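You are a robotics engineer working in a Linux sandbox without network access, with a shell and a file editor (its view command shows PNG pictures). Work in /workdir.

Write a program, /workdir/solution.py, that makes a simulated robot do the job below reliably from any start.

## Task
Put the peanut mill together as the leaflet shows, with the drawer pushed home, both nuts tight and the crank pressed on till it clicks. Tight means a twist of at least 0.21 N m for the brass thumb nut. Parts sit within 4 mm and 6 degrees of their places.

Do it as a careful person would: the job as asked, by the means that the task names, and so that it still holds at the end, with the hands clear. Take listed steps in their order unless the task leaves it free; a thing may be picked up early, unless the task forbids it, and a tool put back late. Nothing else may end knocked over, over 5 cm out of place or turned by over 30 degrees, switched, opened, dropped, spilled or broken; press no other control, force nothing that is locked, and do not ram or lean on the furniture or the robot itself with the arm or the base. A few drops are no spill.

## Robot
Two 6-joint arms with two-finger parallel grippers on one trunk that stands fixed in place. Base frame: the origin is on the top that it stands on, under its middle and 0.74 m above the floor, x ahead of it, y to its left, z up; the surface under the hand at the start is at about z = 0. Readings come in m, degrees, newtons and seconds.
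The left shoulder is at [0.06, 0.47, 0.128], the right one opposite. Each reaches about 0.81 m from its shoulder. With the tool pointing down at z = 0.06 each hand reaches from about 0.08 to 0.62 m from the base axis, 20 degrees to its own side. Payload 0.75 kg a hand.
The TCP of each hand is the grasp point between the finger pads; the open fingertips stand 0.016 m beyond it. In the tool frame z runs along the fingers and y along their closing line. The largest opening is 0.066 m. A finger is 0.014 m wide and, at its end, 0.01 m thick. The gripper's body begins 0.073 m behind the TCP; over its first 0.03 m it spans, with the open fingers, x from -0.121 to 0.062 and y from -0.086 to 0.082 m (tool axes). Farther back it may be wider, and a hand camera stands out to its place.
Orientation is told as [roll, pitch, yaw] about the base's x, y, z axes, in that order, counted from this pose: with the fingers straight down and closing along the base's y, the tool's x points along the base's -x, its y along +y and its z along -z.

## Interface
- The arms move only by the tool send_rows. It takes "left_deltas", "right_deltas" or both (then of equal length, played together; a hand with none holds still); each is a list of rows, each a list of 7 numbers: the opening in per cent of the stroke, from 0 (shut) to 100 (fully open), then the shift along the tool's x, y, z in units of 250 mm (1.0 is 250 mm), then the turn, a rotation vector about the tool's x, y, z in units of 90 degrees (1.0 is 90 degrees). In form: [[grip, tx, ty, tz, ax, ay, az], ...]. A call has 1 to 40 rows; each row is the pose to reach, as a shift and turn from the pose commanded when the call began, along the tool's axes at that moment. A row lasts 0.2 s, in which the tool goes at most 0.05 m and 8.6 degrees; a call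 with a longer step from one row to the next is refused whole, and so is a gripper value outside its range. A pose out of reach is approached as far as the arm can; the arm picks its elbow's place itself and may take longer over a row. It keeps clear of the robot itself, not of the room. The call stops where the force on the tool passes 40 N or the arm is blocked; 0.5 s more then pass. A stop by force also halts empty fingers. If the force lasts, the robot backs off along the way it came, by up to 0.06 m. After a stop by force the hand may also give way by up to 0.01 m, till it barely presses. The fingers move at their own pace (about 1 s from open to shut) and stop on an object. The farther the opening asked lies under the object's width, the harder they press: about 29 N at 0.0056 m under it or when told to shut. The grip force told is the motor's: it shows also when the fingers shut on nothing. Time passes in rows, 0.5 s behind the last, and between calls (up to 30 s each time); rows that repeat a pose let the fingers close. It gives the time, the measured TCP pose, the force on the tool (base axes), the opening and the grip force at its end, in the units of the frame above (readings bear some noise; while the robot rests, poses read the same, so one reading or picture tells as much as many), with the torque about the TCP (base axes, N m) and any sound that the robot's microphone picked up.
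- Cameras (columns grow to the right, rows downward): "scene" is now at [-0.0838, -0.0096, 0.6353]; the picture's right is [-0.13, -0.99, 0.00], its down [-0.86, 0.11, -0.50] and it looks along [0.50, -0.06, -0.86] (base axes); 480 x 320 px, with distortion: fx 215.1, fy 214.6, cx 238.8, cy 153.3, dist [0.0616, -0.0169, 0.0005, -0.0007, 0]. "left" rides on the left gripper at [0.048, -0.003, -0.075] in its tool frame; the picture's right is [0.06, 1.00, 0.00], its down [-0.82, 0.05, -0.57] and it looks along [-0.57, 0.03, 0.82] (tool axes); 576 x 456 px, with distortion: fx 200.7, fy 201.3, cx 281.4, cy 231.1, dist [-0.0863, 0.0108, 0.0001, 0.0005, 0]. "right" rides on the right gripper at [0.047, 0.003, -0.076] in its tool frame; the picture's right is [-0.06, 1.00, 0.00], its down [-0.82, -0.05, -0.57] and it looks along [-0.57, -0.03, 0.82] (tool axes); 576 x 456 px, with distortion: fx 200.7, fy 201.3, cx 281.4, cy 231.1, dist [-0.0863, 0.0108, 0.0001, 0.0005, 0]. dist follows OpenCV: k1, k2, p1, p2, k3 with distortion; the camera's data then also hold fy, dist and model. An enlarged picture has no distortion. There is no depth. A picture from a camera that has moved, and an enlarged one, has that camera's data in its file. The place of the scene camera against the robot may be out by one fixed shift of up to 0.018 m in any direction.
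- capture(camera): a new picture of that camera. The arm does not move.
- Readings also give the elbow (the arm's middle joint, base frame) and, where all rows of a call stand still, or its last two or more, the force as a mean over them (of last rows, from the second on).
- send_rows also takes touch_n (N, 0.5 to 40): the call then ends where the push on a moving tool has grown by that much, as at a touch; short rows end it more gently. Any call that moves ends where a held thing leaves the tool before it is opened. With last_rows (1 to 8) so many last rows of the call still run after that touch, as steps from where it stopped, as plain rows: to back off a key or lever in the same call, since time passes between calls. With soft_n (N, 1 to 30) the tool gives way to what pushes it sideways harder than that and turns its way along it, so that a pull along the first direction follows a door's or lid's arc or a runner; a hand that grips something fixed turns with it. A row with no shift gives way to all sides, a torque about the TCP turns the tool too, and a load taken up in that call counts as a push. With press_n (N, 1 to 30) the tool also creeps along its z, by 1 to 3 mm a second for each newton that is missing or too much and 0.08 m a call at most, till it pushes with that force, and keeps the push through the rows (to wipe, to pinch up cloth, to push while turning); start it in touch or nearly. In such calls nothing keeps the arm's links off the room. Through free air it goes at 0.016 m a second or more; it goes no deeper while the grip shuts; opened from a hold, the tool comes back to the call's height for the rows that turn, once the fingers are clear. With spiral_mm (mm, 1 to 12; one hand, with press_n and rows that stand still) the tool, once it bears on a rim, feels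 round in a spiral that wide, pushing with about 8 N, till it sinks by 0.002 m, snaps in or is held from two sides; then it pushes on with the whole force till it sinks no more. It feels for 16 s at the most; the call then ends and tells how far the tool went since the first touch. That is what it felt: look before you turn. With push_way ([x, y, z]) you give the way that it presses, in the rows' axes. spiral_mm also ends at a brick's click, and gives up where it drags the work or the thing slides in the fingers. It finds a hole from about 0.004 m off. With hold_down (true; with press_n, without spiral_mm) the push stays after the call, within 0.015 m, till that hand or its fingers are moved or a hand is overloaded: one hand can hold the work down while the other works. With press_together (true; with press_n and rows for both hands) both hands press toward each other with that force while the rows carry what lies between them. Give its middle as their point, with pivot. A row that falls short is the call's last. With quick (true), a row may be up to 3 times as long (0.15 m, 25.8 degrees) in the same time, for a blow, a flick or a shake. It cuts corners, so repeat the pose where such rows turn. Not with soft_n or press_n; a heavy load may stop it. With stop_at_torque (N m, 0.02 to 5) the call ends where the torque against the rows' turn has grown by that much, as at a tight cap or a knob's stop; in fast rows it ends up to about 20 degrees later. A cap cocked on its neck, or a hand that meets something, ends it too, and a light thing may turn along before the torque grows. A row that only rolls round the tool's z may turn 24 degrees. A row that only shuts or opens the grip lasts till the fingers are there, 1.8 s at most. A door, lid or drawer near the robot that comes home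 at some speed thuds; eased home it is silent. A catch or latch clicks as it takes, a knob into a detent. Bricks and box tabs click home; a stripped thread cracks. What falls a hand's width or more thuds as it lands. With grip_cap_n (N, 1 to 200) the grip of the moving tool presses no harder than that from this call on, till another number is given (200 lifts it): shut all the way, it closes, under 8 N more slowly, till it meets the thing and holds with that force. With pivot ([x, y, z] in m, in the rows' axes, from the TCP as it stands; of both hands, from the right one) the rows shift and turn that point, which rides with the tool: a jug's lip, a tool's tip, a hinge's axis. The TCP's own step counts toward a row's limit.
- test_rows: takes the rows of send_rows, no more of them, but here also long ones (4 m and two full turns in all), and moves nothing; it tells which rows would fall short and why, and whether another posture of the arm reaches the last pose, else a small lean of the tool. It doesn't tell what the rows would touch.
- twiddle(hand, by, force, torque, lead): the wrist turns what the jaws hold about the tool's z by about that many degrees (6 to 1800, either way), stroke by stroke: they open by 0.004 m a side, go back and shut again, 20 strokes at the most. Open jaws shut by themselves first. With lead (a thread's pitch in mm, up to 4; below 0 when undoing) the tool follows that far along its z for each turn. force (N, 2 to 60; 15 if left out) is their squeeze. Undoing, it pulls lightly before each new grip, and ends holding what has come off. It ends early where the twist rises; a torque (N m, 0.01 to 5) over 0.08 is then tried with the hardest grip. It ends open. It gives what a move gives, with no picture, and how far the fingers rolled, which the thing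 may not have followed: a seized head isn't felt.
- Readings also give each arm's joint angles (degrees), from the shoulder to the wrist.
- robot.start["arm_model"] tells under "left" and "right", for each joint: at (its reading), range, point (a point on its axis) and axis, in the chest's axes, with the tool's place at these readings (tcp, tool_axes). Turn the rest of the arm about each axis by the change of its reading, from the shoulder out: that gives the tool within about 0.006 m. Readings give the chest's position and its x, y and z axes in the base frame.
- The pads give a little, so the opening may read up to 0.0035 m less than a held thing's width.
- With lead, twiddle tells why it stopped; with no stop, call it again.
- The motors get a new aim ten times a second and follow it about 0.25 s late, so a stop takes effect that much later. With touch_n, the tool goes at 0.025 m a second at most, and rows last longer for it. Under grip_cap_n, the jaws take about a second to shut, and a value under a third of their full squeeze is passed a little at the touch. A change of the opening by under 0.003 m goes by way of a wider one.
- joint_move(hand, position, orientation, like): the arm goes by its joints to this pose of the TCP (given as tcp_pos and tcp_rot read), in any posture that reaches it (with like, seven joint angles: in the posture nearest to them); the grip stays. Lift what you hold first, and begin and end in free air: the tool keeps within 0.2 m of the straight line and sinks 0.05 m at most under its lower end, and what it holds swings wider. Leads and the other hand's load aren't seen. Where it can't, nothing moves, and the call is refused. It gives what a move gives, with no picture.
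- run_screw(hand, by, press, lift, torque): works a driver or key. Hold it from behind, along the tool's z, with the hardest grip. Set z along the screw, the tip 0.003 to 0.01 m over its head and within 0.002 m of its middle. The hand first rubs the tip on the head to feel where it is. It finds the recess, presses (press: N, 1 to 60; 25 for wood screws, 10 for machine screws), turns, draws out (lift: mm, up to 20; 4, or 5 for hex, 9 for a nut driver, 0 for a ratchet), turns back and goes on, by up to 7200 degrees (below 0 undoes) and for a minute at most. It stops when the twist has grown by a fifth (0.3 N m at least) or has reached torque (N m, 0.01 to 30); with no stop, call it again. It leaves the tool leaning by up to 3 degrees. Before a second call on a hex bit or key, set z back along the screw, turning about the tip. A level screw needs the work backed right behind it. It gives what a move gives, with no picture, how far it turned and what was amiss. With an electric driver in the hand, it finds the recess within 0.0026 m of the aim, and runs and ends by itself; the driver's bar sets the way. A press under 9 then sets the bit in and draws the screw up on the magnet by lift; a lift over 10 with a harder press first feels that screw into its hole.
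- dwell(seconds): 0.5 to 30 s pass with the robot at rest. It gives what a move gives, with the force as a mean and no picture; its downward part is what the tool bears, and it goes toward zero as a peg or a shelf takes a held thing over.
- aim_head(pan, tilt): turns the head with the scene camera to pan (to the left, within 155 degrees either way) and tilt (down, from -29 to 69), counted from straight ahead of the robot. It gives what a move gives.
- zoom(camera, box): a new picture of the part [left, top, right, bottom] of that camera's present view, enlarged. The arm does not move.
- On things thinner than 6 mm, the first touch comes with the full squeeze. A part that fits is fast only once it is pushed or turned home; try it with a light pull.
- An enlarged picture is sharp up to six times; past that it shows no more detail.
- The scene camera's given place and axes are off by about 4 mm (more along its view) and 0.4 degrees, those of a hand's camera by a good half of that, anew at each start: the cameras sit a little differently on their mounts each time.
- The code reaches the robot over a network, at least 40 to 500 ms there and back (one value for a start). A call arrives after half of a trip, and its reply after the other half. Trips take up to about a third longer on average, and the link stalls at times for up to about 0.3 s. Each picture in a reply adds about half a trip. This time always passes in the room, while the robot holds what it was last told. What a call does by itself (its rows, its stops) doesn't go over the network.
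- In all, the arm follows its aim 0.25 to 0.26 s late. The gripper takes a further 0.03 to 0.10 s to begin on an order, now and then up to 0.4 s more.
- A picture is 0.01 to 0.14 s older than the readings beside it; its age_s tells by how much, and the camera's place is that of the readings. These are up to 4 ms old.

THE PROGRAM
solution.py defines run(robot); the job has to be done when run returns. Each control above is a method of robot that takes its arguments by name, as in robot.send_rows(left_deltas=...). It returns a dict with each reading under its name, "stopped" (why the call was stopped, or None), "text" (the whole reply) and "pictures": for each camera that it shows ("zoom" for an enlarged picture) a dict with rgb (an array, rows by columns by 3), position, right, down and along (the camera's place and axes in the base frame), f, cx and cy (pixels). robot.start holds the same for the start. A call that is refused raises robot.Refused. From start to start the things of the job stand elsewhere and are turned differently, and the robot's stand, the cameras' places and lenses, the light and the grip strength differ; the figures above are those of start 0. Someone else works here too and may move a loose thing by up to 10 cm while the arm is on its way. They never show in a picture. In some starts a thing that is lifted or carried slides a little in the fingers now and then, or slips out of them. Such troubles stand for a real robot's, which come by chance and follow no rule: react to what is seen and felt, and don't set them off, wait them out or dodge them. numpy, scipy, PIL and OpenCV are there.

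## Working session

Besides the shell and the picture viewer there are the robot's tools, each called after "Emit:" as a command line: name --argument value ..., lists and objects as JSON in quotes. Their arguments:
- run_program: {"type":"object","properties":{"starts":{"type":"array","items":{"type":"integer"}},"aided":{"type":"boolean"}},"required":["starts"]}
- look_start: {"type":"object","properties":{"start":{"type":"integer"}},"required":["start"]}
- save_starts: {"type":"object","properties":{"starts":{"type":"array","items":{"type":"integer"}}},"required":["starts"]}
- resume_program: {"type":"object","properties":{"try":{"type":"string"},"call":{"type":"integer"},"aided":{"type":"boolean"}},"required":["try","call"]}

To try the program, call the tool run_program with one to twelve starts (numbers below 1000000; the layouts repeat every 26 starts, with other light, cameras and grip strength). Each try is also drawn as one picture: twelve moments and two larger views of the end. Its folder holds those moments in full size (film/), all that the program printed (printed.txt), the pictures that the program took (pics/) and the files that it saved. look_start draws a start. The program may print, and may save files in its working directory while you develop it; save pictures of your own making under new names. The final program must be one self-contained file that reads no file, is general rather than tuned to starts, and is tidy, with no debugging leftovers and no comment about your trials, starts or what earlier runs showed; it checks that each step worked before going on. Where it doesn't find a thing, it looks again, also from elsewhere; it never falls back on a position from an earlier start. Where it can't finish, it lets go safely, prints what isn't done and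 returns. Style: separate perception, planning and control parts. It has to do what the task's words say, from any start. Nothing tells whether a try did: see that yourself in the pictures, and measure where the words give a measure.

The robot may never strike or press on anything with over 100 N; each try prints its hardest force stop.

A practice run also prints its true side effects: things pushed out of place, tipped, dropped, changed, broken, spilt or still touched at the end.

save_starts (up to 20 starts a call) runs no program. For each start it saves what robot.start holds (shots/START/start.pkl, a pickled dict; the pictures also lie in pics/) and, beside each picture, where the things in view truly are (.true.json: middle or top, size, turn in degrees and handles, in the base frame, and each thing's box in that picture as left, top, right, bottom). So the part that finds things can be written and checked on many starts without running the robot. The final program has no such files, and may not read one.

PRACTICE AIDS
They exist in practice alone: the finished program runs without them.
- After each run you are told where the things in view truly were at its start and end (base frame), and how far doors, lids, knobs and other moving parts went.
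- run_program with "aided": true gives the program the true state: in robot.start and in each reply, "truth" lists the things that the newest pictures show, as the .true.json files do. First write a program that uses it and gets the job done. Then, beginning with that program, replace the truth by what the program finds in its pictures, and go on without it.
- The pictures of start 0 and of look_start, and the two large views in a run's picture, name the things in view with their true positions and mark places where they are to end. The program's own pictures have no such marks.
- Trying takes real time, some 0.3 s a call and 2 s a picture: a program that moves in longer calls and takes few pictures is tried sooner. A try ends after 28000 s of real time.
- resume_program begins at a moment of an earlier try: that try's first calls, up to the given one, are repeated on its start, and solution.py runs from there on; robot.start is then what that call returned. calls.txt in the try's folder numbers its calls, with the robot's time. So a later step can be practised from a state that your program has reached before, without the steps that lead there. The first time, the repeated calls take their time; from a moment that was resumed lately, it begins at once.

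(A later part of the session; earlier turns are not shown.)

Emit:
run_program --starts '[27,28,29,30,31,32,33,34,35,36,37,38]' --aided true

```text
start 27: the program ran to its end; ended at 1042 s after 298 calls; force stops 0; side effects: none; picture: runs/037_start27/film.png
truly, at the start (base frame, m): peanut mill body middle [0.236, 0.06, 0.063], turned -77.0 degrees; mill drawer middle [0.214, 0.291, 0.027], turned -85.0 degrees; grinding ring middle [0.067, -0.158, 0.015], turned -98.0 degrees; grinding spindle middle [0.144, -0.32, 0.063], turned -98.0 degrees; mill hopper middle [0.255, -0.244, 0.032], turned -98.0 degrees; hopper cover middle [0.16, -0.201, 0.017], turned -98.0 degrees; brass thumb nut middle [0.095, 0.313, 0.013], turned -85.0 degrees; brass thumb nut middle [0.1, 0.249, 0.013], turned -85.0 degrees; mill crank middle [0.06, -0.275, 0.031], turned -98.0 degrees; peanut mill leaflet middle [0.453, 0.084, 0.133], turned -90.0 degrees; mill parts tray middle [0.155, -0.241, 0.017], turned -98.0 degrees; large pastry sheet middle [0.444, -0.42, 0.016]; blue pastry board middle [0.48, -0.42, 0.008], turned -90.0 degrees; drawer tray middle [0.182, 0.288, 0.007], turned -85.0 degrees
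truly, at the end (base frame, m): peanut mill body middle [0.236, 0.06, 0.063], turned -77.0 degrees; mill drawer middle [0.223, 0.058, 0.037], turned -77.0 degrees; grinding ring middle [0.245, 0.063, 0.085], turned -29.0 degrees; grinding spindle middle [0.245, 0.061, 0.135], turned 152.0 degrees; mill hopper middle [0.246, 0.063, 0.124], turned -77.0 degrees; hopper cover middle [0.245, 0.062, 0.158], turned -27.0 degrees; brass thumb nut middle [0.264, -0.018, 0.11], turned 87.0 degrees; brass thumb nut middle [0.227, 0.142, 0.11], turned -153.0 degrees; mill crank middle [0.254, 0.026, 0.206], turned -76.0 degrees; large pastry sheet middle [0.444, -0.42, 0.016]; finished pastry roll middle [0.465, 0.44, 0.014], turned -87.0 degrees; drawer tray middle [0.182, 0.288, 0.007], turned -85.0 degrees; mill parts tray middle [0.155, -0.241, 0.017], turned -98.0 degrees; blue pastry board middle [0.48, -0.42, 0.008], turned -90.0 degrees; small brown tray middle [0.495, 0.44, 0.011], turned -90.0 degrees; finished pastry roll middle [0.523, 0.44, 0.014], turned -94.0 degrees
The mill is put together.

start 28: the program ran to its end; ended at 1063 s after 289 calls; force stops 0; side effects: none; picture: runs/037_start28/film.png
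truly, at the start (base frame, m): peanut mill body middle [0.244, 0.037, 0.063], turned -99.0 degrees; mill drawer middle [0.15, 0.311, 0.027], turned -86.0 degrees; grinding ring middle [0.052, -0.17, 0.015], turned -90.0 degrees; grinding spindle middle [0.15, -0.32, 0.063], turned -90.0 degrees; mill hopper middle [0.25, -0.23, 0.032], turned -90.0 degrees; hopper cover middle [0.15, -0.2, 0.017], turned -90.0 degrees; brass thumb nut middle [0.031, 0.335, 0.013], turned -86.0 degrees; brass thumb nut middle [0.036, 0.271, 0.013], turned -86.0 degrees; mill crank middle [0.06, -0.287, 0.031], turned -90.0 degrees; peanut mill leaflet middle [0.513, 0.0, 0.133], turned -94.0 degrees; large pastry sheet middle [0.444, -0.42, 0.016]; mill parts tray middle [0.15, -0.24, 0.017], turned -90.0 degrees; blue pastry board middle [0.48, -0.42, 0.008], turned -90.0 degrees; drawer tray middle [0.118, 0.308, 0.007], turned -86.0 degrees
truly, at the end (base frame, m): peanut mill body middle [0.244, 0.037, 0.063], turned -99.0 degrees; mill drawer middle [0.232, 0.04, 0.037], turned -99.0 degrees; grinding ring middle [0.254, 0.036, 0.085], turned -20.0 degrees; grinding spindle middle [0.254, 0.035, 0.135], turned 40.0 degrees; mill hopper middle [0.253, 0.037, 0.124], turned -99.0 degrees; hopper cover middle [0.254, 0.036, 0.158], turned -20.0 degrees; brass thumb nut middle [0.241, -0.045, 0.11], turned 96.0 degrees; brass thumb nut middle [0.267, 0.117, 0.11], turned -172.0 degrees; mill crank middle [0.249, 0.0, 0.207], turned -98.0 degrees; large pastry sheet middle [0.444, -0.42, 0.016]; finished pastry roll middle [0.465, 0.44, 0.014], turned -87.0 degrees; blue pastry board middle [0.48, -0.42, 0.008], turned -90.0 degrees; mill parts tray middle [0.15, -0.24, 0.017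], turned -90.0 degrees; small brown tray middle [0.495, 0.44, 0.011], turned -90.0 degrees; drawer tray middle [0.118, 0.308, 0.007], turned -86.0 degrees; finished pastry roll middle [0.523, 0.44, 0.014], turned -94.0 degrees
The mill is put together.

start 29: the program ran to its end; ended at 1034 s after 282 calls; force stops 0; side effects: none; picture: runs/037_start29/film.png
truly, at the start (base frame, m): peanut mill body middle [0.226, 0.03, 0.063], turned -95.0 degrees; mill drawer middle [0.129, 0.293, 0.027], turned -90.0 degrees; grinding ring middle [0.052, -0.17, 0.015], turned -90.0 degrees; grinding spindle middle [0.15, -0.32, 0.063], turned -90.0 degrees; mill hopper middle [0.25, -0.23, 0.032], turned -90.0 degrees; hopper cover middle [0.15, -0.2, 0.017], turned -90.0 degrees; brass thumb nut middle [0.012, 0.324, 0.013], turned -90.0 degrees; brass thumb nut middle [0.012, 0.26, 0.013], turned -90.0 degrees; mill crank middle [0.06, -0.287, 0.031], turned -90.0 degrees; finished pastry roll middle [0.465, 0.44, 0.014], turned -87.0 degrees; mill parts tray middle [0.15, -0.24, 0.017], turned -90.0 degrees; large pastry sheet middle [0.444, -0.42, 0.016]; small brown tray middle [0.495, 0.44, 0.011], turned -90.0 degrees; finished pastry roll middle [0.523, 0.44, 0.014], turned -94.0 degrees; blue pastry board middle [0.48, -0.42, 0.008], turned -90.0 degrees; drawer tray middle [0.097, 0.293, 0.007], turned -90.0 degrees
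truly, at the end (base frame, m): peanut mill body middle [0.226, 0.03, 0.063], turned -95.0 degrees; mill drawer middle [0.214, 0.033, 0.037], turned -95.0 degrees; grinding ring middle [0.236, 0.029, 0.085], turned -19.0 degrees; mill hopper middle [0.236, 0.029, 0.124], turned -95.0 degrees; hopper cover middle [0.236, 0.029, 0.158], turned -19.0 degrees; brass thumb nut middle [0.229, -0.052, 0.11], turned 115.0 degrees; brass thumb nut middle [0.243, 0.111, 0.11], turned -170.0 degrees; mill crank middle [0.233, -0.007, 0.206], turned -94.0 degrees; large pastry sheet middle [0.444, -0.42, 0.016]; finished pastry roll middle [0.465, 0.44, 0.014], turned -87.0 degrees; blue pastry board middle [0.48, -0.42, 0.008], turned -90.0 degrees; mill parts tray middle [0.15, -0.24, 0.017], turned -90.0 degrees; small brown tray middle [0.495, 0.44, 0.011], turned -90.0 degrees; finished pastry roll middle [0.523, 0.44, 0.014], turned -94.0 degrees; drawer tray middle [0.097, 0.293, 0.007], turned -90.0 degrees; peanut mill leaflet middle [0.506, 0.03, 0.133], turned -85.0 degrees
The mill is put together.

start 30: the program ran to its end; ended at 1016 s after 294 calls; force stops 0; side effects: none; picture: runs/037_start30/film.png
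truly, at the start (base frame, m): peanut mill body middle [0.223, 0.073, 0.063], turned -93.0 degrees; mill drawer middle [0.244, 0.319, 0.027], turned -84.0 degrees; grinding ring middle [0.06, -0.163, 0.015], turned -87.0 degrees; grinding spindle middle [0.165, -0.309, 0.063], turned -87.0 degrees; mill hopper middle [0.261, -0.214, 0.032], turned -87.0 degrees; hopper cover middle [0.159, -0.189, 0.017], turned -87.0 degrees; brass thumb nut middle [0.124, 0.338, 0.013], turned -84.0 degrees; brass thumb nut middle [0.131, 0.275, 0.013], turned -84.0 degrees; mill crank middle [0.073, -0.28, 0.031], turned -87.0 degrees; peanut mill leaflet middle [0.508, 0.047, 0.133], turned -94.0 degrees; mill parts tray middle [0.161, -0.229, 0.017], turned -87.0 degrees; drawer tray middle [0.212, 0.316, 0.007], turned -84.0 degrees; large pastry sheet middle [0.444, -0.42, 0.016]; blue pastry board middle [0.48, -0.42, 0.008], turned -90.0 degrees
truly, at the end (base frame, m): peanut mill body middle [0.224, 0.073, 0.063], turned -92.0 degrees; mill drawer middle [0.212, 0.075, 0.037], turned -92.0 degrees; grinding ring middle [0.235, 0.073, 0.085], turned -9.0 degrees; grinding spindle middle [0.234, 0.072, 0.135], turned -152.0 degrees; mill hopper middle [0.235, 0.073, 0.124], turned -92.0 degrees; hopper cover middle [0.234, 0.072, 0.158], turned -8.0 degrees; brass thumb nut middle [0.231, -0.009, 0.11], turned 19.0 degrees; brass thumb nut middle [0.237, 0.155, 0.11], turned -162.0 degrees; mill crank middle [0.232, 0.035, 0.206], turned -92.0 degrees; drawer tray middle [0.212, 0.316, 0.007], turned -84.0 degrees; large pastry sheet middle [0.444, -0.42, 0.016]; finished pastry roll middle [0.465, 0.44, 0.014], turned -87.0 degrees; blue pastry board middle [0.48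, -0.42, 0.008], turned -90.0 degrees; mill parts tray middle [0.161, -0.229, 0.017], turned -87.0 degrees; small brown tray middle [0.495, 0.44, 0.011], turned -90.0 degrees; finished pastry roll middle [0.523, 0.44, 0.014], turned -94.0 degrees
The mill is put together.

start 31: the program ran to its end; ended at 591 s after 188 calls; force stops 0; side effects: none; picture: runs/037_start31/film.png
truly, at the start (base frame, m): peanut mill body middle [0.207, 0.044, 0.063], turned -82.0 degrees; mill drawer middle [0.173, 0.281, 0.027], turned -87.0 degrees; grinding ring middle [0.067, -0.161, 0.015], turned -91.0 degrees; grinding spindle middle [0.161, -0.313, 0.063], turned -91.0 degrees; mill hopper middle [0.263, -0.225, 0.032], turned -91.0 degrees; hopper cover middle [0.164, -0.193, 0.017], turned -91.0 degrees; brass thumb nut middle [0.054, 0.306, 0.013], turned -87.0 degrees; brass thumb nut middle [0.058, 0.242, 0.013], turned -87.0 degrees; mill crank middle [0.072, -0.278, 0.031], turned -91.0 degrees; large pastry sheet middle [0.444, -0.42, 0.016]; peanut mill leaflet middle [0.494, 0.076, 0.133], turned -85.0 degrees; blue pastry board middle [0.48, -0.42, 0.008], turned -90.0 degrees; mill parts tray middle [0.163, -0.233, 0.017], turned -91.0 degrees; drawer tray middle [0.141, 0.279, 0.007], turned -87.0 degrees
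truly, at the end (base frame, m): peanut mill body middle [0.207, 0.044, 0.063], turned -82.0 degrees; mill drawer middle [0.194, 0.043, 0.037], turned -82.0 degrees; grinding ring middle [0.218, 0.046, 0.085], turned -17.0 degrees; grinding spindle middle [0.081, 0.136, 0.012], turned 129.0 degrees; mill hopper middle [0.263, -0.225, 0.032], turned -91.0 degrees; hopper cover middle [0.164, -0.193, 0.017], turned -91.0 degrees; brass thumb nut middle [0.054, 0.306, 0.013], turned -87.0 degrees; brass thumb nut middle [0.058, 0.242, 0.013], turned -87.0 degrees; mill crank middle [0.072, -0.278, 0.031], turned -91.0 degrees; large pastry sheet middle [0.444, -0.42, 0.016]; finished pastry roll middle [0.465, 0.44, 0.014], turned -87.0 degrees; blue pastry board middle [0.48, -0.42, 0.008], turned -90.0 degrees; mill parts tray middle [0.163, -0.233, 0.017], turned -91.0 degrees; small brown tray middle [0.495, 0.44, 0.011], turned -90.0 degrees; finished pastry roll middle [0.523, 0.44, 0.014], turned -94.0 degrees; drawer tray middle [0.141, 0.279, 0.007], turned -87.0 degrees
Stopped, because the spindle is not where it was. Not fitted: spindle, hopper, near nut, far nut, cover, crank

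start 32: the program ran to its end; ended at 1045 s after 307 calls; force stops 0; side effects: none; picture: runs/037_start32/film.png
truly, at the start (base frame, m): peanut mill body middle [0.234, 0.06, 0.063], turned -99.0 degrees; mill drawer middle [0.262, 0.312, 0.027], turned -86.0 degrees; grinding ring middle [0.036, -0.164, 0.015], turned -88.0 degrees; grinding spindle middle [0.14, -0.31, 0.063], turned -88.0 degrees; mill hopper middle [0.237, -0.216, 0.032], turned -88.0 degrees; hopper cover middle [0.136, -0.19, 0.017], turned -88.0 degrees; brass thumb nut middle [0.143, 0.335, 0.013], turned -86.0 degrees; brass thumb nut middle [0.148, 0.272, 0.013], turned -86.0 degrees; mill crank middle [0.049, -0.28, 0.031], turned -88.0 degrees; finished pastry roll middle [0.465, 0.44, 0.014], turned -87.0 degrees; small brown tray middle [0.495, 0.44, 0.011], turned -90.0 degrees; finished pastry roll middle [0.523, 0.44, 0.014], turned -94.0 degrees; large pastry sheet middle [0.444, -0.42, 0.016]; mill parts tray middle [0.137, -0.23, 0.017], turned -88.0 degrees; blue pastry board middle [0.48, -0.42, 0.008], turned -90.0 degrees; drawer tray middle [0.23, 0.31, 0.007], turned -86.0 degrees
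truly, at the end (base frame, m): peanut mill body middle [0.234, 0.06, 0.063], turned -99.0 degrees; mill drawer middle [0.222, 0.063, 0.037], turned -99.0 degrees; grinding ring middle [0.244, 0.059, 0.085], turned -13.0 degrees; mill hopper middle [0.244, 0.059, 0.124], turned -99.0 degrees; hopper cover middle [0.244, 0.059, 0.158], turned -16.0 degrees; brass thumb nut middle [0.231, -0.023, 0.11], turned 74.0 degrees; brass thumb nut middle [0.258, 0.139, 0.11], turned -173.0 degrees; mill crank middle [0.239, 0.023, 0.207], turned -99.0 degrees; drawer tray middle [0.23, 0.31, 0.007], turned -86.0 degrees; large pastry sheet middle [0.444, -0.42, 0.016]; finished pastry roll middle [0.465, 0.44, 0.014], turned -87.0 degrees; blue pastry board middle [0.48, -0.42, 0.008], turned -90.0 degrees; small brown tray middle [0.495, 0.44, 0.011], turned -90.0 degrees; finished pastry roll middle [0.523, 0.44, 0.014], turned -94.0 degrees; mill parts tray middle [0.137, -0.23, 0.017], turned -88.0 degrees; peanut mill leaflet middle [0.523, 0.06, 0.133], turned -92.0 degrees
The mill is put together.

start 33: the program ran to its end; ended at 913 s after 279 calls; force stops 0; side effects: none; picture: runs/037_start33/film.png
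truly, at the start (base frame, m): peanut mill body middle [0.238, 0.037, 0.063], turned -100.0 degrees; mill drawer middle [0.261, 0.286, 0.027], turned -95.0 degrees; grinding ring middle [0.052, -0.17, 0.015], turned -90.0 degrees; grinding spindle middle [0.15, -0.32, 0.063], turned -90.0 degrees; mill hopper middle [0.25, -0.23, 0.032], turned -90.0 degrees; hopper cover middle [0.15, -0.2, 0.017], turned -90.0 degrees; brass thumb nut middle [0.148, 0.329, 0.013], turned -95.0 degrees; brass thumb nut middle [0.142, 0.265, 0.013], turned -95.0 degrees; mill crank middle [0.06, -0.287, 0.031], turned -90.0 degrees; peanut mill leaflet middle [0.514, -0.015, 0.133], turned -94.0 degrees; large pastry sheet middle [0.444, -0.42, 0.016]; mill parts tray middle [0.15, -0.24, 0.017], turned -90.0 degrees; blue pastry board middle [0.48, -0.42, 0.008], turned -90.0 degrees; drawer tray middle [0.229, 0.289, 0.007], turned -95.0 degrees
truly, at the end (base frame, m): peanut mill body middle [0.238, 0.037, 0.063], turned -100.0 degrees; mill drawer middle [0.226, 0.04, 0.037], turned -100.0 degrees; grinding ring middle [0.247, 0.034, 0.085], turned -21.0 degrees; grinding spindle middle [0.247, 0.034, 0.135], turned 160.0 degrees; mill hopper middle [0.248, 0.035, 0.124], turned -100.0 degrees; hopper cover middle [0.248, 0.034, 0.158], turned -20.0 degrees; brass thumb nut middle [0.234, -0.046, 0.11], turned 54.0 degrees; brass thumb nut middle [0.262, 0.116, 0.11], turned 178.0 degrees; mill crank middle [0.242, -0.002, 0.206], turned -98.0 degrees; drawer tray middle [0.229, 0.289, 0.007], turned -95.0 degrees; large pastry sheet middle [0.444, -0.42, 0.016]; finished pastry roll middle [0.465, 0.44, 0.014], turned -87.0 degrees; blue pastry board middle [0.48, -0.42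, 0.008], turned -90.0 degrees; mill parts tray middle [0.15, -0.24, 0.017], turned -90.0 degrees; small brown tray middle [0.495, 0.44, 0.011], turned -90.0 degrees; finished pastry roll middle [0.523, 0.44, 0.014], turned -94.0 degrees
The mill is put together.

start 34: the program ran to its end; ended at 981 s after 278 calls; force stops 0; side effects: none; picture: runs/037_start34/film.png
truly, at the start (base frame, m): peanut mill body middle [0.241, 0.064, 0.063], turned -96.0 degrees; mill drawer middle [0.128, 0.303, 0.027], turned -88.0 degrees; grinding ring middle [0.07, -0.163, 0.015], turned -85.0 degrees; grinding spindle middle [0.18, -0.304, 0.063], turned -85.0 degrees; mill hopper middle [0.272, -0.206, 0.032], turned -85.0 degrees; hopper cover middle [0.17, -0.184, 0.017], turned -85.0 degrees; brass thumb nut middle [0.01, 0.33, 0.013], turned -88.0 degrees; brass thumb nut middle [0.012, 0.266, 0.013], turned -88.0 degrees; mill crank middle [0.087, -0.279, 0.031], turned -85.0 degrees; mill parts tray middle [0.173, -0.224, 0.017], turned -85.0 degrees; peanut mill leaflet middle [0.513, 0.001, 0.133], turned -92.0 degrees; large pastry sheet middle [0.444, -0.42, 0.016]; blue pastry board middle [0.48, -0.42, 0.008], turned -90.0 degrees; drawer tray middle [0.096, 0.302, 0.007], turned -88.0 degrees
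truly, at the end (base frame, m): peanut mill body middle [0.241, 0.064, 0.063], turned -96.0 degrees; mill drawer middle [0.229, 0.066, 0.037], turned -96.0 degrees; grinding ring middle [0.251, 0.062, 0.085], turned -15.0 degrees; grinding spindle middle [0.251, 0.062, 0.135], turned -135.0 degrees; mill hopper middle [0.252, 0.063, 0.124], turned -96.0 degrees; hopper cover middle [0.252, 0.062, 0.158], turned -13.0 degrees; brass thumb nut middle [0.242, -0.019, 0.11], turned 116.0 degrees; brass thumb nut middle [0.26, 0.144, 0.11], turned -171.0 degrees; mill crank middle [0.248, 0.025, 0.206], turned -96.0 degrees; large pastry sheet middle [0.444, -0.42, 0.016]; finished pastry roll middle [0.465, 0.44, 0.014], turned -87.0 degrees; mill parts tray middle [0.173, -0.224, 0.017], turned -85.0 degrees; blue pastry board middle [0.48, -0.42, 0.008], turned -90.0 degrees; small brown tray middle [0.495, 0.44, 0.011], turned -90.0 degrees; drawer tray middle [0.096, 0.302, 0.007], turned -88.0 degrees; finished pastry roll middle [0.523, 0.44, 0.014], turned -94.0 degrees
The mill is put together.

start 35: the program ran to its end; ended at 935 s after 275 calls; force stops 0; side effects: none; picture: runs/037_start35/film.png
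truly, at the start (base frame, m): peanut mill body middle [0.234, 0.051, 0.063], turned -103.0 degrees; mill drawer middle [0.228, 0.317, 0.027], turned -81.0 degrees; grinding ring middle [0.052, -0.17, 0.015], turned -90.0 degrees; grinding spindle middle [0.15, -0.32, 0.063], turned -90.0 degrees; mill hopper middle [0.25, -0.23, 0.032], turned -90.0 degrees; hopper cover middle [0.15, -0.2, 0.017], turned -90.0 degrees; brass thumb nut middle [0.107, 0.33, 0.013], turned -81.0 degrees; brass thumb nut middle [0.118, 0.267, 0.013], turned -81.0 degrees; mill crank middle [0.06, -0.287, 0.031], turned -90.0 degrees; finished pastry roll middle [0.465, 0.44, 0.014], turned -87.0 degrees; small brown tray middle [0.495, 0.44, 0.011], turned -90.0 degrees; finished pastry roll middle [0.523, 0.44, 0.014], turned -94.0 degrees; mill parts tray middle [0.15, -0.24, 0.017], turned -90.0 degrees; drawer tray middle [0.197, 0.312, 0.007], turned -81.0 degrees; large pastry sheet middle [0.444, -0.42, 0.016]; blue pastry board middle [0.48, -0.42, 0.008], turned -90.0 degrees
truly, at the end (base frame, m): peanut mill body middle [0.234, 0.051, 0.063], turned -103.0 degrees; mill drawer middle [0.222, 0.055, 0.037], turned -103.0 degrees; grinding ring middle [0.244, 0.048, 0.085], turned -20.0 degrees; mill hopper middle [0.244, 0.049, 0.124], turned -102.0 degrees; hopper cover middle [0.244, 0.048, 0.158], turned -20.0 degrees; brass thumb nut middle [0.226, -0.032, 0.11], turned 85.0 degrees; brass thumb nut middle [0.262, 0.129, 0.11], turned -169.0 degrees; mill crank middle [0.236, 0.012, 0.206], turned -102.0 degrees; drawer tray middle [0.197, 0.312, 0.007], turned -81.0 degrees; large pastry sheet middle [0.444, -0.42, 0.016]; finished pastry roll middle [0.465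, 0.44, 0.014], turned -87.0 degrees; blue pastry board middle [0.48, -0.42, 0.008], turned -90.0 degrees; mill parts tray middle [0.15, -0.24, 0.017], turned -90.0 degrees; small brown tray middle [0.495, 0.44, 0.011], turned -90.0 degrees; finished pastry roll middle [0.523, 0.44, 0.014], turned -94.0 degrees; peanut mill leaflet middle [0.506, 0.074, 0.133], turned -91.0 degrees
The mill is put together.

start 36: the program ran to its end; ended at 1152 s after 343 calls; force stops 0; side effects: none; picture: runs/037_start36/film.png
truly, at the start (base frame, m): peanut mill body middle [0.233, 0.058, 0.063], turned -105.0 degrees; mill drawer middle [0.163, 0.283, 0.027], turned -88.0 degrees; grinding ring middle [0.045, -0.159, 0.015], turned -92.0 degrees; grinding spindle middle [0.137, -0.313, 0.063], turned -92.0 degrees; mill hopper middle [0.241, -0.227, 0.032], turned -92.0 degrees; hopper cover middle [0.142, -0.193, 0.017], turned -92.0 degrees; brass thumb nut middle [0.045, 0.312, 0.013], turned -88.0 degrees; brass thumb nut middle [0.047, 0.248, 0.013], turned -88.0 degrees; mill crank middle [0.048, -0.276, 0.031], turned -92.0 degrees; peanut mill leaflet middle [0.504, 0.041, 0.133], turned -93.0 degrees; large pastry sheet middle [0.444, -0.42, 0.016]; mill parts tray middle [0.14, -0.233, 0.017], turned -92.0 degrees; blue pastry board middle [0.48, -0.42, 0.008], turned -90.0 degrees; drawer tray middle [0.131, 0.282, 0.007], turned -88.0 degrees
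truly, at the end (base frame, m): peanut mill body middle [0.233, 0.058, 0.063], turned -105.0 degrees; mill drawer middle [0.221, 0.063, 0.037], turned -105.0 degrees; grinding ring middle [0.243, 0.055, 0.085], turned -22.0 degrees; grinding spindle middle [0.242, 0.055, 0.135], turned 158.0 degrees; mill hopper middle [0.242, 0.056, 0.124], turned -105.0 degrees; hopper cover middle [0.242, 0.055, 0.158], turned -21.0 degrees; brass thumb nut middle [0.221, -0.024, 0.11], turned 106.0 degrees; brass thumb nut middle [0.264, 0.135, 0.11], turned 179.0 degrees; mill crank middle [0.232, 0.02, 0.206], turned -105.0 degrees; large pastry sheet middle [0.444, -0.42, 0.016]; finished pastry roll middle [0.464, 0.44, 0.014], turned -87.0 degrees; blue pastry board middle [0.48, -0.42, 0.008], turned -90.0 degrees; small brown tray middle [0.495, 0.44, 0.011], turned -90.0 degrees; drawer tray middle [0.131, 0.282, 0.007], turned -88.0 degrees; mill parts tray middle [0.14, -0.233, 0.017], turned -92.0 degrees; finished pastry roll middle [0.522, 0.44, 0.014], turned -94.0 degrees
The mill is put together.

start 37: the program ran to its end; ended at 949 s after 282 calls; force stops 0; side effects: none; picture: runs/037_start37/film.png
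truly, at the start (base frame, m): peanut mill body middle [0.227, 0.034, 0.063], turned -89.0 degrees; mill drawer middle [0.241, 0.302, 0.027], turned -99.0 degrees; grinding ring middle [0.057, -0.166, 0.015], turned -93.0 degrees; grinding spindle middle [0.148, -0.321, 0.063], turned -93.0 degrees; mill hopper middle [0.252, -0.235, 0.032], turned -93.0 degrees; hopper cover middle [0.153, -0.201, 0.017], turned -93.0 degrees; brass thumb nut middle [0.131, 0.353, 0.013], turned -99.0 degrees; brass thumb nut middle [0.12, 0.289, 0.013], turned -99.0 degrees; mill crank middle [0.059, -0.283, 0.031], turned -93.0 degrees; finished pastry roll middle [0.465, 0.44, 0.014], turned -87.0 degrees; small brown tray middle [0.495, 0.44, 0.011], turned -90.0 degrees; finished pastry roll middle [0.523, 0.44, 0.014], turned -94.0 degrees; mill parts tray middle [0.152, -0.241, 0.017], turned -93.0 degrees; large pastry sheet middle [0.444, -0.42, 0.016]; blue pastry board middle [0.48, -0.42, 0.008], turned -90.0 degrees; drawer tray middle [0.209, 0.307, 0.007], turned -99.0 degrees
truly, at the end (base frame, m): peanut mill body middle [0.227, 0.034, 0.063], turned -89.0 degrees; mill drawer middle [0.215, 0.035, 0.037], turned -89.0 degrees; grinding ring middle [0.237, 0.034, 0.085], turned -22.0 degrees; mill hopper middle [0.237, 0.034, 0.124], turned -89.0 degrees; hopper cover middle [0.237, 0.035, 0.158], turned -22.0 degrees; brass thumb nut middle [0.239, -0.048, 0.11], turned 147.0 degrees; brass thumb nut middle [0.236, 0.116, 0.11], turned -176.0 degrees; mill crank middle [0.238, -0.001, 0.207], turned -88.0 degrees; drawer tray middle [0.209, 0.307, 0.007], turned -99.0 degrees; large pastry sheet middle [0.444, -0.42, 0.016]; finished pastry roll middle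 [0.465, 0.44, 0.014], turned -87.0 degrees; mill parts tray middle [0.152, -0.241, 0.017], turned -93.0 degrees; blue pastry board middle [0.48, -0.42, 0.008], turned -90.0 degrees; small brown tray middle [0.495, 0.44, 0.011], turned -90.0 degrees; finished pastry roll middle [0.523, 0.44, 0.014], turned -94.0 degrees
The mill is put together.

start 38: the program ran to its end; ended at 682 s after 205 calls; force stops 0; side effects: none; picture: runs/037_start38/film.png
truly, at the start (base frame, m): peanut mill body middle [0.219, 0.062, 0.063], turned -100.0 degrees; mill drawer middle [0.177, 0.317, 0.027], turned -80.0 degrees; grinding ring middle [0.044, -0.16, 0.015], turned -86.0 degrees; grinding spindle middle [0.151, -0.303, 0.063], turned -86.0 degrees; mill hopper middle [0.245, -0.207, 0.032], turned -86.0 degrees; hopper cover middle [0.143, -0.184, 0.017], turned -86.0 degrees; brass thumb nut middle [0.056, 0.328, 0.013], turned -80.0 degrees; brass thumb nut middle [0.068, 0.265, 0.013], turned -80.0 degrees; mill crank middle [0.059, -0.277, 0.031], turned -86.0 degrees; peanut mill leaflet middle [0.508, -0.039, 0.133], turned -95.0 degrees; large pastry sheet middle [0.444, -0.42, 0.016]; mill parts tray middle [0.146, -0.224, 0.017], turned -86.0 degrees; blue pastry board middle [0.48, -0.42, 0.008], turned -90.0 degrees; drawer tray middle [0.146, 0.311, 0.007], turned -80.0 degrees
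truly, at the end (base frame, m): peanut mill body middle [0.22, 0.062, 0.063], turned -100.0 degrees; mill drawer middle [0.207, 0.065, 0.037], turned -100.0 degrees; grinding ring middle [0.229, 0.061, 0.085], turned -13.0 degrees; grinding spindle middle [0.229, 0.06, 0.135], turned -149.0 degrees; mill hopper middle [0.23, 0.06, 0.124], turned -99.0 degrees; hopper cover middle [0.143, -0.184, 0.017], turned -86.0 degrees; brass thumb nut middle [0.094, 0.0, 0.009], turned -34.0 degrees; brass thumb nut middle [0.243, 0.141, 0.11], turned -162.0 degrees; mill crank middle [0.059, -0.277, 0.031], turned -86.0 degrees; mill parts tray middle [0.146, -0.224, 0.017], turned -86.0 degrees; finished pastry roll middle [0.465, 0.44, 0.014], turned -87.0 degrees; drawer tray middle [0.146, 0.311, 0.007], turned -80.0 degrees; small brown tray middle [0.495, 0.44, 0.011], turned -90.0 degrees; finished pastry roll middle [0.523, 0.44, 0.014], turned -94.0 degrees; peanut mill leaflet middle [0.508, -0.039, 0.133], turned -95.0 degrees
Stopped, because the right arm fell short. Not fitted: far nut, cover, crank
```

```bash
cd /workdir; grep -a '!!!\|out of reach' runs/037*/log.txt | sed 's/runs.037_//; s/.log.txt//' | cut -c1-200 | head -60; ./lg 037_start38 165 186 200 | grep -av "body OK\|checkpoint"
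```

```text
start28:[103 333s] !!! trouble in lift : the hopper is not where it was
start28:[103 333s] !!! trouble in stack : the hopper is not where it was
start29:[96 309s] !!! trouble in lift : the hopper is not where it was
start29:[96 309s] !!! trouble in stack : the hopper is not where it was
start31:[106 347s] !!! trouble in stack : the spindle does not find its way
start31:[140 446s] !!! trouble in check_seated : the spindle does not sit in its place
start31:[140 446s] !!! trouble in stack : the spindle does not sit in its place
start31:[146 463s] !!! trouble in lift : the spindle is not where it was
start31:[146 463s] !!! trouble in stack : the spindle is not where it was
start31:[156 492s] !!! trouble in lift : the spindle is not where it was
start31:[156 492s] !!! trouble in stack : the spindle is not where it was
start31:[166 521s] !!! trouble in lift : the spindle is not where it was
start31:[166 521s] !!! trouble in stack : the spindle is not where it was
start31:[176 550s] !!! trouble in lift : the spindle is not where it was
start31:[176 550s] !!! trouble in stack : the spindle is not where it was
start31:[186 579s] !!! trouble in lift : the spindle is not where it was
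start31:[186 579s] !!! trouble in stack : the spindle is not where it was
start32:[102 297s] !!! trouble in lift : the hopper is not where it was
start32:[102 297s] !!! trouble in stack : the hopper is not where it was
start32:[180 599s] !!! trouble in lift : the left arm was stopped: stopped in row 8 (left hand): the held thing left the tool; the commanded pose is now the measured one
start32:[180 599s] !!! trouble in hand_over : the left arm was stopped: stopped in row 8 (left hand): the held thing left the tool; the commanded pose is now the measured one
start32:[180 599s] !!! trouble in fit_nut : the left arm was stopped: stopped in row 8 (left hand): the held thing left the tool; the commanded pose is now the measured one
start36:[136 420s] !!! trouble in stack : the hopper does not find its way
start36:[171 528s] !!! trouble in stack : the hopper does not find its way
start38:[186 662s]     send_rows {} right hand out of reach, approached as far as the arm can: row 7 (row 7: the arm would meet the robot's body; short by 0.003 m and 0.0 degrees) 
start38:[186 662s] !!! trouble in lift : the right arm fell short
start38:[186 662s] !!! trouble in hand_over : the right arm fell short
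start38:[186 662s] !!! trouble in fit_nut : the right arm fell short
start38:[189 665s]     send_rows {} right hand out of reach, approached as far as the arm can: row 1 (row 1: the arm would meet the robot's body; short by 0.013 m and 2.0 degrees) 
start38:[189 665s] !!! trouble in recover : the right arm fell short
start38:[192 668s]     send_rows {} right hand out of reach, approached as far as the arm can: row 1 (row 1: the arm would meet the robot's body; short by 0.012 m and 2.0 degrees) 
start38:[192 668s] !!! trouble in recover : the right arm fell short
start38:[195 671s]     send_rows {} right hand out of reach, approached as far as the arm can: row 1 (row 1: the arm would meet the robot's body; short by 0.017 m and 2.0 degrees) 
start38:[195 671s] !!! trouble in recover : the right arm fell short
start38:[198 674s]     send_rows {} right hand out of reach, approached as far as the arm can: row 1 (row 1: the arm would meet the robot's body; short by 0.017 m and 2.0 degrees) 
start38:[198 674s] !!! trouble in recover : the right arm fell short
start38:[201 677s]     send_rows {} right hand out of reach, approached as far as the arm can: row 1 (row 1: the arm would meet the robot's body; short by 0.017 m and 2.0 degrees) 
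start38:[201 677s] !!! trouble in recover : the right arm fell short
start38:[204 680s]     send_rows {} right hand out of reach, approached as far as the arm can: row 1 (row 1: the arm would meet the robot's body; short by 0.017 m and 2.0 degrees) 
start38:[204 680s] !!! trouble in recover : the right arm fell short
start38:[205 682s]     send_rows {} right hand out of reach, approached as far as the arm can: row 1 (row 1: the arm would meet the robot's body; short by 0.021 m and 2.0 degrees) 
[165 589s] see left far nut OK 0.63/76 0.61/76 moved [0 0.1 0] [0 0 -0] in mill [-215.2 235.8 4.2] [0 0 9.4]
[166 593s] move l T 27.3 to [53 327 28] err [-0.4 -2.1 0.6] [-0.2 0 -0.4] F [0 0 3] gap 43.3
[167 595s] move l 2.2 to [53 327 28] err [0 -1.6 0.5] [-0.1 0 -0.2] F [-1 -4 -2] gap 43.3
[168 596s] move l 1.6 to [53 327 28] err [0 -1.4 0.2] [-0.2 0 0] F [-1 -3 0] gap 43.3
[169 598s] grip l 0 gap 26.6 force 33.1
[170 600s] move l 30.0 to [53 326 58] err [0.3 0.7 0.5] [-0.2 0 0.2] F [0 1 -4] gap 26.6 [-215 236.5 34.7] [-0.2 0 9.6]
[171 600s] --- put_down ['left', 'far nut']
[172 617s] move l 345.4 to [92 -2 158] err [5.4 0.4 -3.6] [0.9 0.2 -0.5] F [-1 8 -4] gap 26.4 [-119.1 -80.5 130.5] [0.9 -0.1 53.9]
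[173 620s] move l 116.5 to [92 -2 38] err [2.3 0.6 0.4] [0.1 -0.1 0.3] F [0 0 2] gap 26.4 [-122.2 -81.2 14.5] [0.1 -0.1 54.8]
[174 620s] see left far nut OK 0.60/64 0.66/64 moved [-0.3 0.6 -0] [-0.2 -0.1 -0] in mill [-122.1 -80.7 13.7] [-0.2 -0.1 54.7]
[175 625s] move l T 12.0 to [92 -3 26] err [-0.1 0.6 0.6] [0.1 -0.1 -0.3] F [1 5 2] gap 26.4 [-124.5 -81.6 2.7] [0 0 54.2]
[176 627s] move l T 4.7 to [92 -3 22] err [-0.1 0.3 4.5] [0 0 -0.2] F [1 -1 13] gap 26.4 [-124.5 -81.9 2.6] [0 0.1 54.2]
[176 627s] --- release ['left', 'far nut']
[177 629s] grip l 44 gap 43.6 force 0.1
[178 632s] move l 45.0 to [99 -9 71] err [-0.1 0 0.9] [-0.1 0.1 -0.3] F [-1 -1 -3] gap 43.6
[179 640s] move l 492.4 to [300 400 258] err [-9.8 0 -2.3] [-1.5 -0.2 -0] F [-3 1 -3] gap 43.6
[180 642s] move l 18.5 to [300 400 240] err [0.7 -1.5 -0.8] [0 0.1 -0.1] F [0 0 3] gap 43.6
[180 642s] --- lift ['right', 'far nut']
[181 651s] move r 442.6 to [90 0 90] err [-0.1 -1.2 -4.1] [-1.1 -1.2 0.2] F [0 -7 -0] gap 43.8
[182 653s] move r 13.9 to [90 0 72] err [-0.2 0.4 0.6] [0.1 0 -0.1] F [-1 0 2] gap 43.8
[183 653s] see right far nut OK 0.66/87 0.66/87 moved [-0.1 1 -0] [-0.1 -0.1 0] in mill [-124.6 -81.3 2.4] [-0.2 0 54.2]
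[184 657s] move r 18.4 to [90 1 53] err [0.5 0.4 -0.3] [0.1 0.1 -0] F [0 0 2] gap 43.8
[185 657s] see right far nut OK 0.66/85 0.67/85 moved [0.1 0.2 0.1] [0 -0.1 -0] in mill [-124.6 -81.3 2.4] [-0.3 -0.1 54.2]
[186 662s] send_rows {} right hand out of reach, approached as far as the arm can: row 7 (row 7: the arm would meet the robot's body; short by 0.003 m and 0.0 degrees) 
[186 662s] move r T 26.4 to [90 1 26] err [0.3 -0.2 2.4] [0 0.3 0] F [0 1 1] gap 43.8
[186 662s] !!! trouble in lift : the right arm fell short
[186 662s] !!! trouble in hand_over : the right arm fell short
[186 662s] !!! trouble in fit_nut : the right arm fell short
```

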